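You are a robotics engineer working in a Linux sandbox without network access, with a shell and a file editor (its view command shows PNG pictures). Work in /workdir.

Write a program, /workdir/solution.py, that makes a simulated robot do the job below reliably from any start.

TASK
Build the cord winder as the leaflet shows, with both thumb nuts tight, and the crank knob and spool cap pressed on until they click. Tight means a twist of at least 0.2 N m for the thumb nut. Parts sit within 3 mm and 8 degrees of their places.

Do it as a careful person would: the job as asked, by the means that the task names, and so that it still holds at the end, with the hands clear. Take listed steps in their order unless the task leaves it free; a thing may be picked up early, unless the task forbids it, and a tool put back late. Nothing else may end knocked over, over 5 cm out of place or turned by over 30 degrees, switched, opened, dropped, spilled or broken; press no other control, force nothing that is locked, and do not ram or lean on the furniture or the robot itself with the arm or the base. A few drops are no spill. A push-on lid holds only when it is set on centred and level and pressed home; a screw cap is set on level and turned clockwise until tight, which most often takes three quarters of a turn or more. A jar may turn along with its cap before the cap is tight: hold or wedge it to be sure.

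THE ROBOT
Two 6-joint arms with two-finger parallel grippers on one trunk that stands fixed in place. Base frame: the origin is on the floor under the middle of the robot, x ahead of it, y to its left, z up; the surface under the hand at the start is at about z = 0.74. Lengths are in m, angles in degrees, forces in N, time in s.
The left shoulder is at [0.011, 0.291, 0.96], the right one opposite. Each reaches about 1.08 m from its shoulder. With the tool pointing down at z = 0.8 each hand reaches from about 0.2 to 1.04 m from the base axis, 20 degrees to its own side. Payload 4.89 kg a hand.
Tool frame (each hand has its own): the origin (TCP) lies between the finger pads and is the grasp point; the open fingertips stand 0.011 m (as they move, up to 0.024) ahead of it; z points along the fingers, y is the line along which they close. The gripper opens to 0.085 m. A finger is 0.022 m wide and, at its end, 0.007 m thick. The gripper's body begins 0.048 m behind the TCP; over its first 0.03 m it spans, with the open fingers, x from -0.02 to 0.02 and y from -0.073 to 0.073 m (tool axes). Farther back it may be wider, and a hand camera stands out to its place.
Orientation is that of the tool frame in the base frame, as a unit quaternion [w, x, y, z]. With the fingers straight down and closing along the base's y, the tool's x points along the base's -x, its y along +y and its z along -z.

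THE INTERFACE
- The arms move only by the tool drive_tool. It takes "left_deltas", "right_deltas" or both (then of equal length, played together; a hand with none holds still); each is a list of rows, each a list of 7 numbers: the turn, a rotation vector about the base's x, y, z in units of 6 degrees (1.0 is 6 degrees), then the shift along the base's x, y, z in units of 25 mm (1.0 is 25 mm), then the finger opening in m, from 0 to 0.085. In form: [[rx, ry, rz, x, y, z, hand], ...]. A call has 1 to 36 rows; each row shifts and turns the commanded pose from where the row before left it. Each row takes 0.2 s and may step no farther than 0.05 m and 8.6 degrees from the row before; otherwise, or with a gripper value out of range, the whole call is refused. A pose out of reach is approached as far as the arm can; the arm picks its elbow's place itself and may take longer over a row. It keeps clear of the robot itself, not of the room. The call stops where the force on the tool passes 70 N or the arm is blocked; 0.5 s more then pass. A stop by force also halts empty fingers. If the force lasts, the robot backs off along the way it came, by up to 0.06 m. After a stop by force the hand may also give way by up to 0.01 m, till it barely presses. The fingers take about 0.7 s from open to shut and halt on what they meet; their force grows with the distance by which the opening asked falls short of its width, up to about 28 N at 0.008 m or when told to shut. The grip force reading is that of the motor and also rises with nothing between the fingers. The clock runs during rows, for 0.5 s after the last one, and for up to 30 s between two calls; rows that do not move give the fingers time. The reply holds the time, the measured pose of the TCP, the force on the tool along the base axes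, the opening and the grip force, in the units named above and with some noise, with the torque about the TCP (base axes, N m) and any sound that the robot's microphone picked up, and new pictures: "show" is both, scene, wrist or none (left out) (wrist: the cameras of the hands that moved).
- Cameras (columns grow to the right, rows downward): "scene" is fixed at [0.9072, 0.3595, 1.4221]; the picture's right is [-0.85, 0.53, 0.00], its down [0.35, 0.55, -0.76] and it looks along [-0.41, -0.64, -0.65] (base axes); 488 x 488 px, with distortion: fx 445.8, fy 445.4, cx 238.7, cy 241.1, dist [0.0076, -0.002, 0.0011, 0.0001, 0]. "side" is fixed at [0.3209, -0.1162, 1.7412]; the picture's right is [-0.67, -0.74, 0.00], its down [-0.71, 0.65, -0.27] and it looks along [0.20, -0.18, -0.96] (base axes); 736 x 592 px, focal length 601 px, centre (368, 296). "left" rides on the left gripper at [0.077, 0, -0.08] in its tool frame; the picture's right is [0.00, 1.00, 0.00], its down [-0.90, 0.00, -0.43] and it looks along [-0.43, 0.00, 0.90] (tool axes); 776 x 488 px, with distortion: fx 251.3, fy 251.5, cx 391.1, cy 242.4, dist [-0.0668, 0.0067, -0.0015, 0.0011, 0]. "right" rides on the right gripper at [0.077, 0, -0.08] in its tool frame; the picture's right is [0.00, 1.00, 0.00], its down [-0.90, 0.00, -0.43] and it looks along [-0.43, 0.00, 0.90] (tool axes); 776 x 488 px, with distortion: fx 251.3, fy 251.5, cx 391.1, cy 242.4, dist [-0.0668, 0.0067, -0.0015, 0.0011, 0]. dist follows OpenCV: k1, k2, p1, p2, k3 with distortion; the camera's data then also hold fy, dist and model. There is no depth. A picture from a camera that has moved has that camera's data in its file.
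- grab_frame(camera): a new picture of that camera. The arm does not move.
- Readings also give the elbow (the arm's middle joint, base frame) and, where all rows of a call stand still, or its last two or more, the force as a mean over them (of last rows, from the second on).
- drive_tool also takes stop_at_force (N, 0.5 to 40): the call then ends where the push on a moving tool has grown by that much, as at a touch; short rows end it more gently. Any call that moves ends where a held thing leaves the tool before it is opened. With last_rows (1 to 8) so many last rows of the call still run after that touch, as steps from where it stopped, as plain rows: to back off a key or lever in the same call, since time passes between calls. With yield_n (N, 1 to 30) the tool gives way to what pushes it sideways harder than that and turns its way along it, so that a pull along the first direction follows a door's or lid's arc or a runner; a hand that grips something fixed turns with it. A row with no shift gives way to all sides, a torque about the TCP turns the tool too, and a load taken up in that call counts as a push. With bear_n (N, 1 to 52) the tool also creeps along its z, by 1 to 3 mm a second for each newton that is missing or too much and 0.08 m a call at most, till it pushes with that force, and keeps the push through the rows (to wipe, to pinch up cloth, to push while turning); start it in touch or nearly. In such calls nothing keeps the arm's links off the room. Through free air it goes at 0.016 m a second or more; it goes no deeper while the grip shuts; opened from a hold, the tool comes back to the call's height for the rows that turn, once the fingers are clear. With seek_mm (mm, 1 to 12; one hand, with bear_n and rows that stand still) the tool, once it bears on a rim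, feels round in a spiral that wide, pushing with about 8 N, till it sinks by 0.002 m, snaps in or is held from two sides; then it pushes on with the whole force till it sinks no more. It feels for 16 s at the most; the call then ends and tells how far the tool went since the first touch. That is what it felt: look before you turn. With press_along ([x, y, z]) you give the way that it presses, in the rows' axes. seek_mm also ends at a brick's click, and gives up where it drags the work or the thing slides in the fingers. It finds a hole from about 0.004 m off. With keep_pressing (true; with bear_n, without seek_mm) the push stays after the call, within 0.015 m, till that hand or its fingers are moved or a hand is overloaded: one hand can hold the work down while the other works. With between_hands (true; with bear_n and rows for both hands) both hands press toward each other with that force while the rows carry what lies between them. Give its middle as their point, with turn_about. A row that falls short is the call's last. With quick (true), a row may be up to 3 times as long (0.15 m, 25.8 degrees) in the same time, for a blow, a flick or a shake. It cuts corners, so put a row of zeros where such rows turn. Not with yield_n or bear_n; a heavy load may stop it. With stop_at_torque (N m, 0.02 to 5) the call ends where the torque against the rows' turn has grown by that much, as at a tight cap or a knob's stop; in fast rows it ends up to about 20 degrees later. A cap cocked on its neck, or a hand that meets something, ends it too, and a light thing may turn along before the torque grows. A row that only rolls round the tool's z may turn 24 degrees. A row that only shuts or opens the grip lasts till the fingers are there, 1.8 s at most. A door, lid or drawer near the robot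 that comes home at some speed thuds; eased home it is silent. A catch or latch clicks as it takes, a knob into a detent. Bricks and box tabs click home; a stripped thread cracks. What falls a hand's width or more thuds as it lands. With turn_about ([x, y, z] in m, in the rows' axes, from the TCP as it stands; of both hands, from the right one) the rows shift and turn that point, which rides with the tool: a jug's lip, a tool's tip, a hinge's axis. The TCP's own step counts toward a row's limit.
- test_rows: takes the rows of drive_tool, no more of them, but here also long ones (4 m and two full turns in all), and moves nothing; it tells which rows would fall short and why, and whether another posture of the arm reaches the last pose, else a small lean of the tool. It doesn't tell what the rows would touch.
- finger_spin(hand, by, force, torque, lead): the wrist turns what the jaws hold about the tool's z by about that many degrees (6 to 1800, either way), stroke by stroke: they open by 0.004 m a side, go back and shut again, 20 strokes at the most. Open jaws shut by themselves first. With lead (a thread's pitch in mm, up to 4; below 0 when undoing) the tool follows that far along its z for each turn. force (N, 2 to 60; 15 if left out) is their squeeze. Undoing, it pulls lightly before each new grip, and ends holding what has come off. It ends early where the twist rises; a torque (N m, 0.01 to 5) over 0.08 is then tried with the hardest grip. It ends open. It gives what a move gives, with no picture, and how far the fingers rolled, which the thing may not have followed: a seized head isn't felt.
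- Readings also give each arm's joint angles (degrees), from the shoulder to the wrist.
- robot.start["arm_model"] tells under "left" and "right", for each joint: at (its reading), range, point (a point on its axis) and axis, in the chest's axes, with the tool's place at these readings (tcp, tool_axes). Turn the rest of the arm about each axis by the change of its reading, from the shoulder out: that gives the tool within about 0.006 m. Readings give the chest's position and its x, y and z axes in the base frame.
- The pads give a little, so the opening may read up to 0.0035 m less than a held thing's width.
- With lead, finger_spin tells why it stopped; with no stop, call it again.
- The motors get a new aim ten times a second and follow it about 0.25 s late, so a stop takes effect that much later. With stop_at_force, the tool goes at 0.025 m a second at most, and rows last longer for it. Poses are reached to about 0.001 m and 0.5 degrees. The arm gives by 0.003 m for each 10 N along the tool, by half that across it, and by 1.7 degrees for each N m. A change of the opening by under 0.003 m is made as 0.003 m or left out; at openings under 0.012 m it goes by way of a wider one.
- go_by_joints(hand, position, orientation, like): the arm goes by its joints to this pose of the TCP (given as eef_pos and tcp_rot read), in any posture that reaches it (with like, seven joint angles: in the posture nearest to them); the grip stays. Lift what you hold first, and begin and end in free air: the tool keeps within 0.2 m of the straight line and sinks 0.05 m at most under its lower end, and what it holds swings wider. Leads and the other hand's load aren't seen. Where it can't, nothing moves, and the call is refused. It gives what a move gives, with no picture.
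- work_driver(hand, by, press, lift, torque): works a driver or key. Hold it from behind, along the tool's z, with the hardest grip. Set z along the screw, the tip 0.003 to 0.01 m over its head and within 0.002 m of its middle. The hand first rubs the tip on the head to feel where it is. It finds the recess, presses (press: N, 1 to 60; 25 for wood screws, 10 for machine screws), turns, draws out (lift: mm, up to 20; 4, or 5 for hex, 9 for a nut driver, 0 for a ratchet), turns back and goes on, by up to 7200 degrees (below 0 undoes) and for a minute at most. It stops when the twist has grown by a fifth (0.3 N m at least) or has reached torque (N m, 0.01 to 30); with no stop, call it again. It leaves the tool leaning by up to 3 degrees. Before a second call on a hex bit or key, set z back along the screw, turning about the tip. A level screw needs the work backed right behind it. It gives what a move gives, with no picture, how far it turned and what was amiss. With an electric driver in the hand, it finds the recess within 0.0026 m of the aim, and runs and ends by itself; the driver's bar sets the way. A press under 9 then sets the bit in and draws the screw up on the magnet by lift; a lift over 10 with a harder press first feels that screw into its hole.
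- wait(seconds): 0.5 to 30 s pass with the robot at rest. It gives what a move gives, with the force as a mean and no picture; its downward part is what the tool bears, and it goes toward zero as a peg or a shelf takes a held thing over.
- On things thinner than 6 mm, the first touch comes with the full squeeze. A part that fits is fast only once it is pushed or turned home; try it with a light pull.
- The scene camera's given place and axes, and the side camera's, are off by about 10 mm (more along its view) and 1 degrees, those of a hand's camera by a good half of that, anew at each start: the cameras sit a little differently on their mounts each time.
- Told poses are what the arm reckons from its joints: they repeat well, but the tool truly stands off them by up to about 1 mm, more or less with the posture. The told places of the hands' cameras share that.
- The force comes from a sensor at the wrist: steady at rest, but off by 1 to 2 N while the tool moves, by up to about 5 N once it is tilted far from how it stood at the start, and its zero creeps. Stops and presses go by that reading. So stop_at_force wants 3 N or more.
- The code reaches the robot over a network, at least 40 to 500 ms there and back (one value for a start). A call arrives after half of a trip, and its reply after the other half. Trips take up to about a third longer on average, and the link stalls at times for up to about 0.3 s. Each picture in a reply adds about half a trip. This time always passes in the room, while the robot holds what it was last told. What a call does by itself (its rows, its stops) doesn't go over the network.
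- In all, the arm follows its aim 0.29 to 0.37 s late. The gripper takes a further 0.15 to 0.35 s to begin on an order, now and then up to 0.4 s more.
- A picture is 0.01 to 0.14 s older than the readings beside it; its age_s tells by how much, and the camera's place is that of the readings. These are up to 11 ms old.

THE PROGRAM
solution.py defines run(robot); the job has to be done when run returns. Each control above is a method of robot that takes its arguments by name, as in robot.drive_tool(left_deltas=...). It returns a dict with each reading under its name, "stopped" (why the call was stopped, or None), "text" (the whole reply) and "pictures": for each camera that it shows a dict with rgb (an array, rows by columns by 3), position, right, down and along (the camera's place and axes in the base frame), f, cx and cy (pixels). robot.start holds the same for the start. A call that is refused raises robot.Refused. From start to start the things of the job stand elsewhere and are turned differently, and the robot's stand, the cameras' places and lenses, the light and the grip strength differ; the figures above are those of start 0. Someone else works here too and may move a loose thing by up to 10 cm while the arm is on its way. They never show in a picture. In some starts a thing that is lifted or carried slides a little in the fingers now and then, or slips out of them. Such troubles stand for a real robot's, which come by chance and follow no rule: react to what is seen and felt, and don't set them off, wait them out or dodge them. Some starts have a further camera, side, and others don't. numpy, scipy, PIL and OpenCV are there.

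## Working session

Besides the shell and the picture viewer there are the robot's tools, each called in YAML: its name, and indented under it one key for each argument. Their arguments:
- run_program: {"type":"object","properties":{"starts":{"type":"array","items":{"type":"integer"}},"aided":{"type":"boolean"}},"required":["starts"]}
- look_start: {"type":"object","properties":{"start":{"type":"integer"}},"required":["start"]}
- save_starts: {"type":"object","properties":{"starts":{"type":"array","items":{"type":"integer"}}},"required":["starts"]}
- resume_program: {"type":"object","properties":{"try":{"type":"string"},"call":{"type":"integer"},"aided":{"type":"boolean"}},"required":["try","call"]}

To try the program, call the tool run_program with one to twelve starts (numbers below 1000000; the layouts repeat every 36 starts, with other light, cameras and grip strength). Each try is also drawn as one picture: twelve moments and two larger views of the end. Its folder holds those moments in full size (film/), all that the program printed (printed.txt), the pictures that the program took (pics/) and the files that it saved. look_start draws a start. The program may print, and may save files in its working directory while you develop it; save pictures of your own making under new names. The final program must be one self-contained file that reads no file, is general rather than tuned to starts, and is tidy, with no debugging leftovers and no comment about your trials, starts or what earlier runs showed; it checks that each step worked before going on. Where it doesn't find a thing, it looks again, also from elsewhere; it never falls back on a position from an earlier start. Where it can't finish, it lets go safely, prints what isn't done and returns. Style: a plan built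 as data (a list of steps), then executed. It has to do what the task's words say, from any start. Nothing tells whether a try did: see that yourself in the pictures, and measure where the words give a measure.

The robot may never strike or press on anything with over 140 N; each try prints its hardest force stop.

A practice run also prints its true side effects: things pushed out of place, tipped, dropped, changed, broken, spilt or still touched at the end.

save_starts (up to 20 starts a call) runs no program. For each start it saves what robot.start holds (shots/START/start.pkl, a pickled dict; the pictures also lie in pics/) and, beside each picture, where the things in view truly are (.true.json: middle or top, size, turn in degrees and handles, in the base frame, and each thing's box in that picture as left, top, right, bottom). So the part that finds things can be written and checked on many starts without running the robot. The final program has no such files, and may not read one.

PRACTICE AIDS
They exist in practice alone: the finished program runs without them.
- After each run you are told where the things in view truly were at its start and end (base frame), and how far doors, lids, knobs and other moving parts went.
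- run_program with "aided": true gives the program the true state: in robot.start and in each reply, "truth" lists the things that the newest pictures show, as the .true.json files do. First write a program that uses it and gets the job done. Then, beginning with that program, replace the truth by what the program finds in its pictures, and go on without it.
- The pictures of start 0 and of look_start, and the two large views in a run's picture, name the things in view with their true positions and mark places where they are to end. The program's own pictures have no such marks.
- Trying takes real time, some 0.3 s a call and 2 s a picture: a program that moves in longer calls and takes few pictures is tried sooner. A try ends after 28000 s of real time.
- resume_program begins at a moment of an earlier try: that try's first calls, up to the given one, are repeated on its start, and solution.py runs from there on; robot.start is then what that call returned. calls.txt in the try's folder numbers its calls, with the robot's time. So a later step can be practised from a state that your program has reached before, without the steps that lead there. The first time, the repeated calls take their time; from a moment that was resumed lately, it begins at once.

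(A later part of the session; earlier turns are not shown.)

```bash
cd /workdir; cat src/f_bench.py
```

```text
# ---------------------------------------------------------------- knowing, fetching and setting down

# The poses from which each hand looks over the table: x, y, yaw and pitch.
LOOKOUTS = {
    "left": [(0.52, 0.06, -35, 0), (0.78, 0.08, 0, 8), (0.74, 0.22, 45, 0)],
    "right": [(0.52, -0.58, 0, 0), (0.72, -0.68, -45, 0), (0.86, -0.52, 0, 8), (0.84, -0.22, 0, 8),
              (0.70, -0.12, 60, 0), (0.52, -0.24, 0, 0), (0.69, -0.36, 0, 0)],
}
LOOKOUT_HEIGHT = 1.05
STOCK = ["leaflet", "base", "bridge", "large gear", "idler gear", "spool", "spindle gear", "crank", "spool cap",
         "crank knob", "cord guide", "thumb nut", "thumb nut"]
CONVINCING, LIKELY, PLAUSIBLE = 0.42, 0.32, 0.25  # shares of a thing's edges that pictures bear out


class Bench:
    """The two hands and what they know of the table."""

    def __init__(self, robot):
        self.left, self.right = Hand(robot, "left"), Hand(robot, "right")
        self.things, self.built, self.surveyed, self.missed_grasps = [], [], [], []
        self.hopes = np.ones(WORK_AREA.counts)  # lower where the part that is lost has been sought in vain
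        self.clutter = np.zeros(WORK_AREA.counts, bool)

    def named(self, kind):
        return next((thing for thing in self.things if thing.kind == kind), None)

    def besides(self, *parts):
        return [thing for thing in self.things if thing not in parts]

    def terrain(self, *without):
        return Terrain(self.besides(self.left.load, self.right.load, *without), self.clutter)

    def park(self, hand):
        goal = tool_pose((0.36, 0.52 * hand.side, LOOKOUT_HEIGHT), 0)
        if np.linalg.norm((hand.aim - goal)[:3, 3]) > 0.02:
            hand.go(*self.terrain().route(hand, goal), goal)

    def travel(self, hand, goal):
        """Takes the hand to the goal over all that stands in the way, and returns the picture from there."""
        self.park(self.left if hand is self.right else self.right)
        depth = SAFE_HEIGHT - apply(goal, gripper(round(hand.opening / MM)).corners)[:, 2].min()
        for _ in range(2):
            way = self.terrain().route(hand, goal)
            if hand.load or depth < 0:
                hand.look(*way, goal)
            elif not hand.go(*way, raised(goal, depth)):
                self.sink(hand, goal)
            self.check_hold(hand)
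            if np.linalg.norm((hand.frame - goal)[:3, 3]) < 6 * MM:
                return hand.view()
        raise Setback(f"the {hand.name} hand did not get where it was sent")

    def sink(self, hand, goal):
        """Lets the empty hand down by feel and takes a picture; what it meets counts as clutter from then on."""
        if hand.go(goal, stride=4 * MM, rest=2, stop_at_force=6, show="wrist"):
            self.clutter |= WORK_AREA.distances(goal[:3, 3]) < 0.06
            raise Setback(f"the {hand.name} hand met something on its way down")

    def check_hold(self, hand):
        """Makes sure by the fingers' opening that the held part has not fallen, or sunk to hang by a thinner end."""
        part, width = hand.load, float(hand.read("width"))
        if part and width < hand.grasp.width - 5 * MM:
            if width > 3 * MM:
                hand.grasp = hand.grasp._replace(width=width, room=hand.grasp.opening - width)
                hand.hold = raised(hand.hold, 1.5 * part.shape.radius)
            else:
                hand.load, part.frame = None, part.settled().frame
            part.known = LOST
            raise Setback(f"the {part.kind} slipped from the fingers")

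    def overview(self):
        views = []
        for hand, other in ((self.left, self.right), (self.right, self.left)):
            self.park(other)
            hand.go(raised(hand.aim, LOOKOUT_HEIGHT - hand.aim[2, 3]))
            hand.opening = WIDE_OPEN
            views += [hand.look(tool_pose((x, y, LOOKOUT_HEIGHT), yaw, -pitch * heading(yaw + 90)))
                      for x, y, yaw, pitch in LOOKOUTS[hand.name]]
        return views

    def take_stock(self, views, kinds):
        """Finds those of these things that are not yet known."""
        for number, kind in enumerate(kinds):
            if sum(thing.kind == kind for thing in self.things) <= kinds[:number].count(kind):
                thing = find(kind, views, self.things)
                self.things += [thing] if thing else []

    def survey(self):
        """Looks over the whole table; before building begins, it learns from what it finds how the cameras sit."""
        views = self.overview()
        if not self.built:
            self.surveyed = views
            for kinds, reaches in ((["base"], (12, 8, 5, 3)), (STOCK[:6], (10, 7, 4, 2.5)), (STOCK, (5, 3, 2, 1.5))):
                self.things = []
                self.take_stock(views, kinds)
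                calibrate(self.besides(self.named("leaflet")), views, reaches)
            self.things = []
        self.take_stock(views, STOCK)
        self.clutter = clutter_map(views, self.things)

    def viewpoint(self, hand, spot, roll, height, back):
        """A safe pose from which to look at a spot: the tool stands back from it, and this high at the least."""
        terrain, azimuth, options = self.terrain(), hand.azimuth(tool_pose(spot, 0)), []
        for inward in np.arange(-0.1, 0.4, 0.02):
            place = np.r_[spot[:2], TABLE + height] - back * heading(azimuth + roll) - inward * heading(azimuth)
            tool = tool_pose(place, azimuth + roll)
            lift = max(0, 25 * MM - terrain.room(apply(tool, gripper(85).skin[::3]), 20 * MM).min(),
                       80 * MM - terrain.room(hand.fold(tool)[1], 60 * MM).min())
            in_reach = all(hand.reaches(raised(tool, rise)) for rise in (lift, terrain.lift(hand, tool, 20 * MM)))
            options.append((abs(inward) + lift + (not in_reach), raised(tool, lift)))
        return cheapest(options)[1]

    def look_round(self, spot, height=0.23, back=0.0, hand=None):
        """Pictures of a spot from three sides."""
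        right, left = (np.hypot(*(spot - each.pivot)[:2]) for each in (self.right, self.left))
        hand = hand or (self.right if right < max(0.9, left) else self.left)
        hand.opening = WIDE_OPEN
        rolls = np.array([110, 0, -110]) * (1 if hand.roll(hand.aim) > 0 else -1)
        return [self.travel(hand, self.viewpoint(hand, spot, roll, height, back)) for roll in rolls]

    def examine(self, part, spot):
        """Takes close pictures of a spot and fits the part's like to them, however it lies; tells how well, and it."""
        last, part.frame, others, fits = part.frame, pose(spot), self.besides(part), []
        try:
            views = self.look_round(spot, 0.04 + part.shape.radius + spot[2] - TABLE, 0.04)
        finally:
            part.frame = last
        for place in lumps(part.kind, views, others, WORK_AREA.distances(spot) < 0.03, 1) + [spot]:
            found = find_anyhow(part.kind, views, place, others)
            fits.append((agreement(found, views, others) * min(1, 2 * paint_share(found, views, others)), found))
            if fits[-1][0] > CONVINCING:
                break
        return likeliest(fits)

    def suspects(self, part):
        """Spots where a lost part may be, with their chances: round where it was last known, then all over."""
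        others, cluttered = self.besides(part), ndimage.binary_dilation(self.clutter, iterations=2)
        chances = (1 - 0.8 * cluttered) / (1 + 25 * WORK_AREA.distances(part.centre) ** 2)
        favour = chances * self.hopes
        for look in (lambda: self.look_round(part.centre), self.overview):
            views = look()
            standing = find(part.kind, views, others)
            for spot in lumps(part.kind, views, others, favour, 4) + ([standing.centre] if standing else []):
                cell, near = WORK_AREA.cells(spot[None]), WORK_AREA.distances(spot) < 0.025
                if favour[cell].item():
                    favour[near], self.hopes[near] = 0, 0.1 * self.hopes[near]
                    yield spot, chances[cell].item()

    def hunt(self, part):
        """Finds a lost part. In an unlikely place it has to fit better, as other things look much like it."""
        fits = []
        for spot, chance in self.suspects(part):
            share, found = self.examine(part, spot)
            merit = share * chance ** 0.2
            if merit > (LIKELY if np.linalg.norm(found.centre - part.centre) > 10 * MM else CONVINCING):
                break
            fits.append((merit, found))
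        else:
            merit, found = likeliest(fits)
        if merit < PLAUSIBLE:
            raise Setback(f"the {part.kind} is not to be found")
        part.frame, part.known, self.hopes = found.frame, CLOSELY, np.ones(WORK_AREA.counts)

    def loose(self, kind):
        """The loose part of this kind to take next: one that is lost or has fallen, or else the nearest."""
        def spares():
            return [thing for thing in self.besides(*self.built) if thing.kind == kind]

        if not spares():
            self.survey()
        if not spares():
            self.things.append(Thing(kind, pose((*WORK_AREA.place(WORK_AREA.counts / 2), TABLE)), LOST))
        part = min(spares(), key=lambda thing: (thing.stands(), np.linalg.norm(thing.middle - self.right.pivot)))
        if part.known == LOST:
            self.hunt(part)
        return part

    def recognise(self, part, view):
        """Fits a part to a close picture, and finds it lost if it is not there."""
        rough = part.known == ROUGHLY
        if rough:
            try_out(part, spun(part.frame, ROUGH_TURNS.get(part.kind, [0])), [view], self.things, ON_TABLE, WIDE)
            find_turn(part, [view], self.things)
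        frames = [pose((x * MM, y * MM, 0)) @ part.frame for x in (0, -1.5, 1.5) for y in (0, -1.5, 1.5)]
        try_out(part, frames, [view], self.things)
        there = agreement(part, [view], self.things) > (CONVINCING if rough else PLAUSIBLE)
        part.known = CLOSELY if there else LOST
        if not there:
            raise Setback(f"the {part.kind} is not where it was")

    def choose_grasp(self, part, onward):
        """The safest hand and grasp; onward rates what is to follow a grasp."""
        terrain, surroundings = self.terrain(), self.terrain(part)

        def rated(hand, grasp):
            tool = part.frame @ grasp.tool
            cost = terrain.hazard(hand, tool, grasp.opening) + abs(hand.roll(tool) - hand.roll(hand.aim)) / 120
            if cost == np.inf or grasp.drawback and surroundings.hazard(hand, tool, grasp.width) == np.inf:
                return np.inf, hand, grasp
            blind = surroundings.room(apply(tool, np.linspace(0, CAMERA_IN_TOOL[:3, 3], 8)), 2 * MM, False).min() < 0
            misses = sum(np.linalg.norm(apply(tool - missed, gripper(0).corners), axis=1).mean() < 0.04
                         for missed in self.missed_grasps)
            return cost + grasp.drawback + onward(grasp) + 10 * (misses + blind), hand, grasp

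        options = [rated(self.right, grasp) for grasp in upright_grasps(part.kind) if part.stands()]
        for room, fair in ((FINGER_ROOM, 12), (RELEASE_ROOM, 45)):
            if cheapest(options)[0] > fair:
                options += [rated(hand, grasp._replace(room=room, drawback=grasp.drawback + 2 * (hand is self.left)))
                            for grasp in pinches(part) for hand in (self.right, self.left)]
        if cheapest(options)[0] == np.inf:
            self.drag_clear(part)
            raise Setback(f"the fingers could not get round the {part.kind}")
        return cheapest(options)[1:]

    def drag_clear(self, part):
        """Draws a part into the open with the shut fingertips bearing on it."""
        terrain, skin, part.known = self.terrain(part), apply(raised(part.frame, MM), part.shape.skin), LOST
        top = np.r_[part.centre[:2], skin[np.hypot(*(skin - part.centre).T[:2]) < 12 * MM, 2].max() + fingertip(0)]
        _, way = cheapest((sum(terrain.crowding(skin + share * way) for share in (0.25, 0.5, 1)) + 30 * way[0], way)
                          for way in (0.04 * heading(angle) for angle in range(0, 360, 15)))
        cost, hand, yaw = cheapest((sum(terrain.hazard(hand, tool_pose(place, yaw), 0) for place in (top, top + way)),
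                                    hand, yaw) for hand in (self.right, self.left) for yaw in range(0, 360, 15))
        if cost < np.inf:
            hand.set_fingers(0)
            self.travel(hand, tool_pose(top + 0.02 * UP, yaw))
            if hand.feel_down(0.026):
                hand.go(pose(way) @ hand.aim, stride=2 * MM, bear_n=8)
                part.frame = pose(way) @ part.frame

    def pick_up(self, part, onward):
        """Takes hold of a part with one of the hands, and returns that hand."""
        for height in (0.1, 0.05):
            hand, grasp = self.choose_grasp(part, onward)
            hand.opening, tool = grasp.opening, part.frame @ grasp.tool
            try:
                self.recognise(part, self.travel(hand, raised(tool, height)))
            except Setback:
                self.missed_grasps.append(tool)
                raise
        self.close_on(hand, part, grasp)
        return hand

    def close_on(self, hand, part, grasp):
        """Lowers the open fingers round a part, shuts them, and finds how it sits between them."""
        tool = part.frame @ grasp.tool
        hand.go(raised(tool, 0.045), tool, stride=4 * MM, stop_at_force=6)
        if hand.frame[2, 3] < tool[2, 3] + 2.5 * MM:
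            hand.set_fingers(0, show="wrist")
        if abs(hand.read("width") - grasp.width) > 2.5 * MM:
            hand.set_fingers(grasp.opening)
            part.known = LOST
            self.missed_grasps.append(tool)
            raise Setback(f"the fingers did not close on the {part.kind} as they should")
        view = hand.view()
        closing = unit(view.tool[:3, 1] * (1, 1, 0))
        centred, across = pose(closing * ((view.tool - tool)[:3, 3] @ closing)) @ part.frame, np.cross(closing, UP)
        hand.likeness = try_out(part, shifted(centred, across, (0, -1.2, 1.2, -2.4, 2.4)), [view], self.things)
        if hand.likeness < PLAUSIBLE:
            hand.likeness = try_out(part, shifted(centred, across, np.arange(-9, 9.1, 1.5)), [view], self.things)
        hand.load, hand.hold, hand.grasp = part, inverse(view.tool) @ part.frame, grasp

    def review_hold(self, hand, view):
        """Fits the part in the fingers to a picture, and tells whether it sits there as it did."""
        part, slides = hand.load, [length for length in np.arange(-10, 10.1, 0.5) if abs(length) > 1.9]
        slid = Thing(part.kind, view.tool @ hand.hold)
        likeness = try_out(part, [slid.frame], [view], self.things)
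        has_slid = try_out(slid, shifted(slid.frame, view.tool[:3, 2], slides), [view], self.besides(part),
                           reaches=()) > 1.25 * likeness + 0.05
        hand.hold = inverse(view.tool) @ (slid if has_slid else part).frame
        return not has_slid and likeness > 0.45 * hand.likeness

    def let_go(self, hand):
        hand.load = None
        hand.set_fingers(hand.grasp.width + RELEASE_ROOM)

    def resting_pose(self, hand, place, yaw):
        """The tool's pose with the held part on this place of the table, and as upright as it can be stood."""
        tool = tool_pose(place, yaw) @ nudged(pose(), np.r_[0, 0, 0, turn_between(way_up(hand.hold[:3, 2]), -UP)])
        part = Thing(hand.load.kind, tool @ hand.hold)
        lowest = min(part.foot, apply(tool, gripper(round(hand.grasp.width / MM)).corners)[:, 2].min() - 1.5 * MM)
        return pose(place - (*part.centre[:2], lowest)) @ tool

    def set_down(self, hand):
        """Sets the held part down, as upright as may be, on a free spot where the right hand can take it again."""
        part, terrain = hand.load, self.terrain()
        rim = np.vstack([ring(radius, 2 * MM, sides=30) for radius in (0.01, 0.035, 0.06)])
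        places = [np.array([x, y, TABLE]) for x in np.arange(0.47, 0.86, 0.03) for y in np.arange(-0.65, 0.1, 0.03)]
        spots = [(10 * np.linalg.norm(place - part.middle) + terrain.crowding(place + rim), place)
                 for place in places if 0.45 < np.hypot(*(place - self.right.pivot)[:2]) < 0.84]
        options = []
        for cost, place in sorted(spots, key=lambda spot: spot[0]):
            for yaw in range(0, 360, 20):
                tool = self.resting_pose(hand, place, yaw)
                skin = apply(raised(tool, MM) @ hand.hold, part.shape.skin[::4])
                options.append((cost + terrain.hazard(hand, tool, hand.grasp.opening) + 10 * terrain.crowding(skin)
                                + abs(hand.roll(tool) - hand.roll(hand.aim)) / 60, place, yaw))
            if cheapest(options)[0] < cost + 4:
                break
        _, place, yaw = cheapest(options)
        self.review_hold(hand, self.travel(hand, raised(self.resting_pose(hand, place, yaw), 0.02)))
        hand.go(raised(self.resting_pose(hand, place, yaw), 0.012))
        self.put_down(hand)

    def put_down(self, hand):
        """Lowers the held part until it or a finger touches, and lets it go."""
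        part = hand.load
        hand.feel_down(hand.aim[2, 3] - TABLE, 3)
        self.check_hold(hand)
        self.let_go(hand)
        hand.set_fingers(hand.grasp.opening)
        upright = lean_of(part.frame) < 15 and abs(part.foot - TABLE) < 3 * MM
        part.frame, part.known = part.settled().frame, ROUGHLY if upright else LOST

    def fetch(self, kind, onward):
        """Gets a part upright into the right hand, standing it up or bringing it nearer first if need be."""
        for _ in range(5):
            hand = self.pick_up(self.loose(kind), onward)
            if not hand.grasp.drawback:
                return hand.load
            self.set_down(hand)
        raise Setback(f"the {kind} cannot be taken upright")

    def clear_hands(self):
        """Lets go safely of what is held, and lifts the hands off the work."""
        for hand in (self.left, self.right):
            for release in (self.set_down, self.put_down):
                with contextlib.suppress(Setback):
                    if hand.load:
                        release(hand)
            if hand.aim[2, 3] < 0.88:
                hand.go(raised(hand.aim, 0.88 - hand.aim[2, 3]))
```

```bash
cd /workdir; cat src/a_geometry.py src/d_hand.py
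```

```text
"""Builds the cord winder as its leaflet shows.

The hand cameras find each part by fitting a model of its edges to the pictures. PLAN, at the end of this file, lists
the leaflet's steps; each is checked by touch, sound or sight, and tried again after a setback.
"""
import contextlib
import functools
import re
from typing import NamedTuple

import cv2
import numpy as np
from scipy import ndimage
from scipy.spatial import ConvexHull
from scipy.spatial.transform import Rotation

MM = 0.001
TABLE = 0.74
UP = np.array([0.0, 0.0, 1.0])


def cheapest(options):
    """The option whose first entry, its cost, is the least."""
    return min(options, key=lambda option: option[0], default=(np.inf, None))


def likeliest(fits):
    """The fit whose first entry, its merit, is the greatest."""
    return max(fits, key=lambda entry: entry[0], default=(0, None))


# ---------------------------------------------------------------- poses

def pose(place=(0, 0, 0), yaw=0.0, axes=None):
    """A 4x4 pose from a place and either a turn about z (degrees) or a matrix of axes."""
    out = np.eye(4)
    out[:3, :3] = Rotation.from_euler("z", yaw, degrees=True).as_matrix() if axes is None else axes
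    out[:3, 3] = place
    return out


def inverse(frame):
    return np.linalg.inv(frame)


def apply(frame, points):
    return np.asarray(points, float) @ frame[:3, :3].T + frame[:3, 3]


def nudged(frame, step):
    """The pose shifted by step[:3] and turned about its own origin by the rotation vector step[3:]."""
    return pose(frame[:3, 3] + step[:3], axes=cv2.Rodrigues(np.asarray(step[3:], float))[0] @ frame[:3, :3])


def yaw_of(frame):
    return float(np.degrees(np.arctan2(frame[1, 0], frame[0, 0])))


def lean_of(frame):
    return float(np.degrees(np.arccos(np.clip(frame[2, 2], -1, 1))))


def wrap(angle, period=360.0):
    return (angle + period / 2) % period - period / 2


def heading(degrees):
    return np.array([np.cos(np.radians(degrees)), np.sin(np.radians(degrees)), 0.0])


def unit(vectors):
    return vectors / np.maximum(np.linalg.norm(vectors, axis=-1, keepdims=True), 1e-12)


def turn_between(start, end):
    """The rotation vector of the least turn that takes one direction into another."""
    axis = np.cross(start, end)
    return unit(axis) * np.arctan2(np.linalg.norm(axis), start @ end)


def raised(frame, height):
    return pose(height * UP) @ frame


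# ---------------------------------------------------------------- shapes (drawn in mm)

def ring(radius, z, x=0.0, y=0.0, sides=36, phase=0.0):
    angles = np.radians(phase) + np.arange(sides) * 2 * np.pi / sides
    return np.c_[x + radius * np.cos(angles), y + radius * np.sin(angles), np.full(sides, float(z))]


def lathe(profile, x=0.0, y=0.0, sides=36):
    """A convex turned solid, as its rings, from (radius, height) pairs."""
    return np.array([ring(radius, z, x, y, sides) for radius, z in profile])


def block(profile, x=0.0, y=0.0):
    """A convex solid of rectangular section from (length, width, height) triples."""
    corners = np.array([[1, -1], [1, 1], [-1, 1], [-1, -1]]) / 2
    return np.array([np.c_[corners * [length, width] + [x, y], np.full(4, float(z))]
                     for length, width, z in profile])


def teeth(count, root, tip, thick, height):
    """The pointed teeth of a gear, the first along x."""
    outline = np.array([[root - 0.5, -thick / 2], [tip, -0.25], [tip, 0.25], [root - 0.5, thick / 2]])
    tooth = np.array([np.c_[outline, np.full(4, float(z))] for z in (0, height)])
    return [apply(pose(yaw=360 * k / count), tooth) for k in range(count)]


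OUTLINE, CREASES, GLINTS = range(3)


class Shape:
    """Convex solids, dull or shiny, and the rims of holes in them, with points sampled along all edges."""

    def __init__(self, solids, holes=(), spacing=1.5, shiny=()):
        self.solids = [np.asarray(solid) * MM for solid in [*solids, *shiny]]
        self.holes = [np.asarray(hole) * MM for hole in holes]
        edges, planes = [], []
        for rings in self.solids:
            after = np.roll(rings, -1, axis=1)
            walls = unit(np.cross(after[:-1] - rings[:-1], rings[1:] - rings[:-1]))
            axis = unit(np.cross(rings[0, 1] - rings[0, 0], rings[0, 2] - rings[0, 1]))
            lid = np.tile(axis, (1, rings.shape[1], 1))
            faces = np.concatenate([-lid, walls, lid])
            glints, rounded = len(planes) >= len(solids), rings.shape[1] > 8
            edges.append((rings, after, faces[:-1], faces[1:], glints, glints))
            edges.append((rings[:-1], rings[1:], walls, np.roll(walls, 1, axis=1), glints or rounded, glints))
            normals = np.vstack([walls.reshape(-1, 3), -axis, axis])
            anchors = np.vstack([rings[:-1].reshape(-1, 3), rings[0, 0], rings[-1, 0]])
            planes.append(np.c_[normals, (normals * anchors).sum(1)])
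        for rim in self.holes:
            facing = np.tile(unit(np.cross(rim[1] - rim[0], rim[2] - rim[1])), (len(rim), 1))
            edges.append((rim, np.roll(rim, -1, axis=0), facing, -facing, False, False))
        start, end, first, second = (np.vstack([edge[k].reshape(-1, 3) for edge in edges]) for k in range(4))
        smooth, glints = (np.concatenate([np.full(edge[0].size // 3, edge[k]) for edge in edges]) for k in (4, 5))
        length = np.linalg.norm(end - start, axis=1)
        counts = np.maximum(1, np.round(length / (spacing * MM))).astype(int)
        owner = np.repeat(np.arange(len(counts)), counts)
        share = np.concatenate([(np.arange(count) + 0.5) / count for count in counts])
        self.points = start[owner] + share[:, None] * (end - start)[owner]
        self.tangents = unit(end - start)[owner]
        self.stretch = (length / counts)[owner]
        self.first, self.second, self.smooth, self.glints = first[owner], second[owner], smooth[owner], glints[owner]
        self.on_rim = owner >= len(counts) - sum(len(rim) for rim in self.holes)
        self.planes = np.vstack(planes).astype(np.float32)
        self.groups = np.cumsum([0] + [len(group) for group in planes[:-1]])
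        self.corners = np.vstack([solid.reshape(-1, 3) for solid in self.solids])
        self.middle = (self.corners.min(0) + self.corners.max(0)) / 2
        self.radius = np.linalg.norm(self.corners - self.middle, axis=1).max()

    def skin(self):
        """Points about 3 mm apart on all faces."""
        faces = []
        for rings in self.solids:
            lids = np.broadcast_to(rings.mean(1, keepdims=True), rings.shape)
            mesh = np.concatenate([lids[:1], rings, lids[-1:]])
            mesh = np.concatenate([mesh, mesh[:, :1]], axis=1)
            for band in (mesh[k:k + 2] for k in range(len(mesh) - 1)):
                splits = [np.ceil(np.linalg.norm(np.diff(band, axis=k), axis=2).max() / (3 * MM)) for k in (0, 1)]
                counts = np.multiply(splits, np.subtract(band.shape[:2], 1)) + 1
                faces.append(ndimage.zoom(band, (*counts / band.shape[:2], 1), order=1, mode="nearest").reshape(-1, 3))
        points = np.vstack(faces)
        return points[np.unique(np.round(points / (2 * MM)), axis=0, return_index=True)[1]]

    def bulk(self):
        """The corners of each solid that is neither a tooth nor a pin, and the centre of their mass."""
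        solids = [solid.reshape(-1, 3) for solid in self.solids]
        solids = [solid for solid in solids if ConvexHull(solid).volume > (8 * MM) ** 3]
        volumes = [ConvexHull(solid).volume for solid in solids]
        return solids, np.average([solid.mean(0) for solid in solids], 0, volumes)

    def rests(self):
        """The planes on which it lies at rest: outward normal and offset."""
        planes, centre = ConvexHull(self.corners).equations, self.bulk[1]
        feet = centre - (planes @ np.r_[centre, 1])[:, None] * planes[:, :3]
        return planes[(feet @ planes[:, :3].T + planes[:, 3]).max(1) < 0.01 * MM]

    def hides(self, points, eye, grown=-0.15 * MM):
        """Which points the solids hide from the eye; both are given in the shape's frame."""
        normals, offsets = self.planes[:, :3], self.planes[:, 3] + grown
        room = offsets - points.astype(np.float32) @ normals.T
        slope = (eye - points).astype(np.float32) @ normals.T
        reach = room / np.where(np.abs(slope) < 1e-9, 1e-9, slope)
        enters = np.maximum.reduceat(np.where(slope <= -1e-9, reach, 0), self.groups, axis=1)
        leaves = np.minimum.reduceat(np.where(slope > -1e-9, reach, 1), self.groups, axis=1)
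        return (np.maximum(enters, 0) < np.minimum(leaves, 1)).any(1)

    def seen_from(self, eye, detail):
        """The indices of the edge points that show from the eye: outline and rims, then creases, then what is shiny."""
        first = ((eye - self.points) * self.first).sum(1) > 0
        second = ((eye - self.points) * self.second).sum(1) > 0
        shown = np.where(self.on_rim, first, (first ^ second) | ((detail >= CREASES) & first & ~self.smooth))
        index = np.flatnonzero(shown & ((detail >= GLINTS) | ~self.glints))
        return index[~self.hides(self.points[index], eye)]

    def distance(self, points):
        """How far each point lies outside the solids, at the least."""
        beyond = points.astype(np.float32) @ self.planes[:, :3].T - self.planes[:, 3]
        return np.maximum.reduceat(beyond, self.groups, axis=1).min(1)


def hexagon(flats, z):
    return ring(flats / np.sqrt(3), z, sides=6)


def bore(rim, height=None):
    """The rims of a hole that goes up from the underside, and through if the part's height is given."""
    return [rim[::-1]] + ([] if height is None else [rim + height * UP])


def slab(outline, half_width):
    """A convex outline in the y-z plane, drawn out along x."""
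    return np.array([np.c_[np.full(len(outline), x), outline] for x in (-half_width, half_width)])


GEAR_AXES = {"large gear": -47.0, "idler gear": -0.4, "spindle gear": 32.1}
STUDS = (-111.0, 77.0)
TAB = 115.0
CRANK_ARM = 36.0

SHAPES = {
    "base": Shape(
        [block([(268.8, 89.2, 3), (268.8, 89.2, 13.5)]), block([(6, 12, 13.5), (6, 12, 28.5), (4, 10, 30)], TAB)]
        + [lathe([(8, 13.5), (8, 15.3)], x) for x in GEAR_AXES.values()]
        + [lathe([(3.9, 15.3), (3.9, top - 2), (2.5, top)], x, sides=24)
           for x, top in zip(GEAR_AXES.values(), (34.2, 26.6, 34.2))]
        + [lathe([(8.8, 13.5), (8.8, 27)], x) for x in STUDS]
        + [lathe([(3, 27), (3, 47.6), (1.8, 49.1)], x, sides=24) for x in STUDS], spacing=2),
    "large gear": Shape(
        [lathe([(23.7, 0), (23.7, 10.1)], sides=52), lathe([(8.8, 10.1), (8.8, 22.5)]),
         [hexagon(12, 22.5), hexagon(12, 33.3), hexagon(8.1, 36.5)]] + teeth(26, 23.7, 27.8, 2.2, 10.1),
        bore(ring(4.2, 0, sides=24)), 2),
    "idler gear": Shape(
        [lathe([(17.7, 0), (17.7, 10)], sides=40)] + teeth(20, 17.7, 21.8, 2.0, 10),
        bore(ring(4.2, 0, sides=24), 10), 2),
    "spindle gear": Shape(
        [lathe([(9.6, 0), (9.6, 10)]), lathe([(8, 10), (8, 22.5)]),
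         [hexagon(10, 22.5), hexagon(10, 61.6), hexagon(6, 64.3)],
         lathe([(3, 64.3), (3, 74), (2, 75.5)], sides=24)] + teeth(12, 9.6, 13.8, 1.6, 10),
        bore(ring(4.2, 0, sides=24)), 2),
    "bridge": Shape(
        [block([(215.9, 31.7, 0), (215.9, 31.7, 10)])],
        [rim for radius, x in ((3.5, -94), (9.7, -30), (8.7, 49.1), (3.5, 94))
         for rim in bore(ring(radius, 0, x), 10)], 2),
    "thumb nut": Shape(
        [lathe([(12.7, 4), (12.7, 14), (12.1, 15.1)]), lathe([(8, 0), (8, 4)])], bore(ring(3.1, 0, sides=24), 15.1)),
    "crank": Shape(
        [lathe([(11.9, 0), (11.9, 14.1)]), lathe([(8.9, 0), (8.9, 14.1)], CRANK_ARM),
         block([(22, 13.9, 1.4), (22, 13.9, 11.5)], 20),
         lathe([(3, 14.1), (3, 28.7), (1.8, 30.2)], CRANK_ARM, sides=24)],
        bore(hexagon(14.4, 0), 14.1)),
    "crank knob": Shape([lathe([(9.3, 0), (9.3, 24.1), (6.1, 28.2)])], bore(ring(3.2, 0, sides=24))),
    "spool": Shape(
        [lathe([(22.9, 0), (22.9, 3.1)], sides=48), lathe([(10.9, 3.1), (10.9, 37.1)]),
         lathe([(22.9, 37.1), (22.9, 40.2)], sides=48)], bore(hexagon(12.3, 0), 40.2)),
    "spool cap": Shape([lathe([(11.85, 0), (11.85, 11.8), (9.1, 15.1)])], bore(ring(3.2, 0, sides=24))),
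    "cord guide": Shape(
        [block([(17.7, 23.7, 0), (17.7, 23.7, 22.6)])], bore(block([(7, 13, 0)])[0]), spacing=1,
        shiny=[lathe([(2, 22.6), (2, 37)], sides=8), slab(ring(7.8, 0, y=43.9, sides=12)[:, :2], 1.4)]),
    "leaflet": Shape([slab([(-96, 0), (95, 0), (58, 265), (55, 265)], 210)], spacing=6),
}


def fingertip(opening):
    """How far the fingertips stand ahead of the tool's origin; they swing on an arc."""
    return 0.0238 - 0.057 + np.sqrt(0.057 ** 2 - (opening / 2 - 0.006) ** 2)


@functools.cache
def gripper(opening_mm):
    """The gripper with its camera, in the tool frame."""
    half, tip = opening_mm / 2, fingertip(opening_mm * MM) / MM
    finger = [([(half, tip - 37.5), (half + 7.5, tip - 37.5), (half + 7.5, tip), (half, tip)], 11),
              ([(half + 7.5, tip - 38), (half + 15, tip - 38), (half + 15, tip - 5), (half + 7.5, tip - 5)], 8),
              ([(1, -88), (max(half + 38, 73), tip - 101), (half + 38, tip - 46), (half + 15, tip - 38),
                (half + 1, tip - 38)], 17)]
    solids = [apply(pose(yaw=turn), slab(outline, width)) for outline, width in finger for turn in (0, 180)]
    solids += [block([(40, 90, -100), (40, 90, -80), (40, 50, -50)]), lathe([(42, -290), (42, -100)], sides=12),
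               block([(28, 40, -127), (28, 40, -85)], -44), block([(40, 30, -122), (40, 30, -86)], 87)]
    return Shape(solids, spacing=6)


LOST, ROUGHLY, CLOSELY = range(3)


class Thing:
    """Something on the table, in the hand or on the winder, its pose, and how well that is known."""

    def __init__(self, kind, frame, known=ROUGHLY):
        self.kind, self.frame, self.shape, self.known = kind, frame, SHAPES[kind], known

    @property
    def middle(self):
        return apply(self.frame, self.shape.middle)

    @property
    def centre(self):
        return apply(self.frame, self.shape.bulk[1])

    @property
    def foot(self):
        return apply(self.frame, self.shape.corners)[:, 2].min()

    def turned(self, turn):
        """Its like, turned about its centre by a rotation vector."""
        return Thing(self.kind, nudged(pose(self.centre), np.r_[0, 0, 0, turn]) @ pose(-self.centre) @ self.frame)

    def settled(self):
        """Its like, at rest on the table in the nearest pose in which it can rest."""
        downs = self.shape.rests[:, :3] @ self.frame[:3, :3].T
        like = self.turned(turn_between(downs[downs[:, 2].argmin()], -UP))
        return Thing(self.kind, raised(like.frame, TABLE - like.foot))

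    def at_rest(self, tolerance=2 * MM):
        return np.linalg.norm(apply(self.frame - self.settled().frame, self.shape.corners), axis=1).max() < tolerance

    def stands(self):
        """Whether it is known to stand upright on the table."""
        return self.known != LOST and lean_of(self.frame) < 0.5 and abs(self.frame[2, 3] - TABLE) < 0.5 * MM


# ---------------------------------------------------------------- the arms

FINGERS_DOWN = np.diag([-1.0, 1, -1])
WIDE_OPEN = 0.085
UPPER_ARM, FOREARM, WRIST_ASIDE, WRIST_LINK, WRIST_TO_TOOL = 0.425, 0.392, 0.1333, 0.0997, 0.242
STRIDE, LADEN_STRIDE, SWING, MOST_ROWS = 0.045, 0.016, 8.3, 36  # m, m and degrees a row; rows a call


class Setback(Exception):
    """Something went wrong that another attempt may mend."""


def tool_pose(place, yaw, lean=(0, 0, 0)):
    """The tool pointing down, turned by yaw (0: camera towards the robot), then leant by a rotation vector."""
    return pose(place, axes=Rotation.from_rotvec(lean, degrees=True).as_matrix() @ pose(yaw=yaw)[:3, :3] @ FINGERS_DOWN)


def yaw_and_lean(tool):
    upright = pose(axes=tool[:3, :3] @ FINGERS_DOWN)
    lean = unit(np.cross(UP, upright[:3, 2])) * lean_of(upright)
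    return yaw_of(nudged(upright, np.r_[0, 0, 0, -np.radians(lean)])), lean


class Hand:
    """One arm: its readings, the pose it was last told to take, and what it holds."""

    def __init__(self, robot, name):
        self.robot, self.name, self.reply = robot, name, robot.start
        self.side = 1 if name == "left" else -1
        self.pivot = np.array([0.06, 0.42 * self.side, 0.96])
        self.mount = Mount()
        self.opening = WIDE_OPEN
        self.aim, self.free_moves = self.frame, 1
        self.load, self.hold, self.grasp, self.likeness = None, None, None, 0
        self.clicked = False

    def read(self, key):
        return np.array(self.reply[f"{self.name}_{key}"], float)

    @property
    def frame(self):
        w, x, y, z = self.read("tcp_rot")
        return pose(self.read("eef_pos"), axes=Rotation.from_quat([x, y, z, w]).as_matrix())

    def azimuth(self, tool):
        """The heading of the plane in which the arm folds when the tool is at this pose."""
        wrist = apply(tool, (0, 0, -WRIST_TO_TOOL)) - self.pivot
        offset = np.arcsin(min(1.0, WRIST_ASIDE / np.hypot(*wrist[:2])))
        return np.degrees(np.arctan2(wrist[1], wrist[0]) + self.side * offset)

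    def fold(self, tool):
        """How much farther the arm could stretch from this pose, and points along its wrist and forearm."""
        azimuth, wrist = self.azimuth(tool), apply(tool, (0, 0, -WRIST_TO_TOOL))
        ahead, across = heading(azimuth), heading(azimuth + 90)
        joint = wrist + WRIST_LINK * unit(np.cross(across, tool[:3, 2]))
        reach = np.array([(joint - self.pivot) @ ahead, joint[2] - self.pivot[2]])
        span = np.linalg.norm(reach)
        bend = np.arccos(np.clip((span ** 2 + UPPER_ARM ** 2 - FOREARM ** 2) / (2 * UPPER_ARM * span), -1, 1))
        rise = np.arctan2(*reach[::-1]) + bend
        elbow = self.pivot + UPPER_ARM * (np.cos(rise) * ahead + np.sin(rise) * UP)
        forearm = np.linspace(self.pivot + reach[0] * ahead + reach[1] * UP, elbow, 7)
        return UPPER_ARM + FOREARM - span, np.vstack([wrist, joint, (joint + forearm[0]) / 2, forearm])

    def reaches(self, tool, spare=2 * MM):
        return spare < self.fold(tool)[0] < 0.61

    def roll(self, tool):
        """The wrist's roll at this pose, from the middle of its range."""
        return wrap(yaw_and_lean(tool)[0] - self.azimuth(tool))

    def between(self, start, end, stride=STRIDE, swing=SWING):
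        """Evenly spaced poses after start up to end, along which the wrist stays inside its range."""
        ends = np.array([np.r_[tool[:3, 3], self.azimuth(tool) + self.roll(tool), yaw_and_lean(tool)[1]]
                         for tool in (start, end)])
        way = ends[1] - ends[0]
        count = int(np.ceil(max(np.linalg.norm(way[:3]) / stride, (abs(way[3]) + np.linalg.norm(way[4:])) / swing, 1)))
        return [tool_pose(at[:3], at[3], at[4:]) for at in np.linspace(*ends, count + 1)[1:]]

    def take(self, reply, free=False):
        """Notes a reply. After a touch the aim is where the tool got; in free air it is the mean of such readings."""
        self.reply = reply
        self.clicked |= bool(re.search("heard:.*(snap|click)", reply["text"]))
        self.free_moves = self.free_moves + 1 if free else 1
        frame = self.frame
        miss = np.r_[frame[:3, 3] - self.aim[:3, 3], cv2.Rodrigues(frame[:3, :3] @ self.aim[:3, :3].T)[0].ravel()]
        self.aim = nudged(self.aim, miss / (min(self.free_moves, 4) if np.abs(miss[:3]).max() < 1.5 * MM else 1))
        if self.load:
            self.load.frame = frame @ self.hold
        return reply

    def send(self, rows, **options):
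        try:
            return self.robot.drive_tool(**{f"{self.name}_deltas": rows}, **options)
        except self.robot.Refused as refusal:
            raise Setback(f"a move was refused ({refusal})") from refusal

    def drive(self, frames, **options):
        """Takes the tool through these poses, a row each, and tells why it stopped short, if it did."""
        for first in range(0, len(frames), MOST_ROWS):
            rows, aim = [], self.aim
            for frame in frames[first:first + MOST_ROWS]:
                turn = Rotation.from_matrix(frame[:3, :3] @ aim[:3, :3].T).as_rotvec(degrees=True)
                rows.append([*map(float, np.r_[turn / 6, (frame[:3, 3] - aim[:3, 3]) / 0.025, self.opening])])
                aim = frame
            last = first + MOST_ROWS >= len(frames)
            given = {key: value for key, value in options.items() if last or key != "show"}
            reply, self.aim = self.send(rows, **given), aim
            touched = reply["stopped"] or "bear_n" in options or "yield_n" in options
            if last or touched:
                self.take(reply, free=not touched)
            if reply["stopped"]:
                return reply["stopped"]
        return None

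    def go(self, *waypoints, stride=None, swing=SWING, rest=1, **options):
        frames, stride = [self.aim], stride or (LADEN_STRIDE if self.load else STRIDE)
        for waypoint in waypoints:
            frames += self.between(frames[-1], waypoint, stride, swing)
        return self.drive(frames[1:] + frames[-1:] * rest, **options)

    def settle(self, tool):
        """Goes to a pose near by, and once more if it came off it."""
        self.go(tool)
        if np.linalg.norm((self.frame - tool)[:3, 3]) > 0.8 * MM:
            self.go(tool)

    def feel_down(self, depth, force=4, stride=2 * MM):
        """Goes straight down until it meets something, and tells whether it did."""
        return bool(self.go(raised(self.aim, -depth), stride=stride, stop_at_force=force))

    def roll_by(self, *strokes, **options):
        """Rolls the upright tool briskly; each stroke is a turn and the opening kept during it."""
        rows = []
        for turn, opening in strokes:
            count = max(1, int(np.ceil(abs(turn) / 23)))
            rows += [[0, 0, float(turn) / count / 6, 0, 0, 0, opening]] * count
            self.aim, self.opening = nudged(self.aim, np.radians([0, 0, 0, 0, 0, turn])), opening
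        reply = self.send(rows, **options)
        return self.take(reply, free=not reply["stopped"])["stopped"]

    def set_fingers(self, opening, **options):
        self.opening = min(opening, WIDE_OPEN)
        self.drive([self.aim] * 2, **options)

    def view(self):
        return View(self.reply["pictures"][self.name], self.mount, float(self.read("width")))

    def look(self, *waypoints):
        """Goes by the waypoints, if any, and takes a picture once the arm is at rest."""
        if self.go(*waypoints, rest=2, show="wrist"):
            self.go(rest=2, show="wrist")
        return self.view()
```

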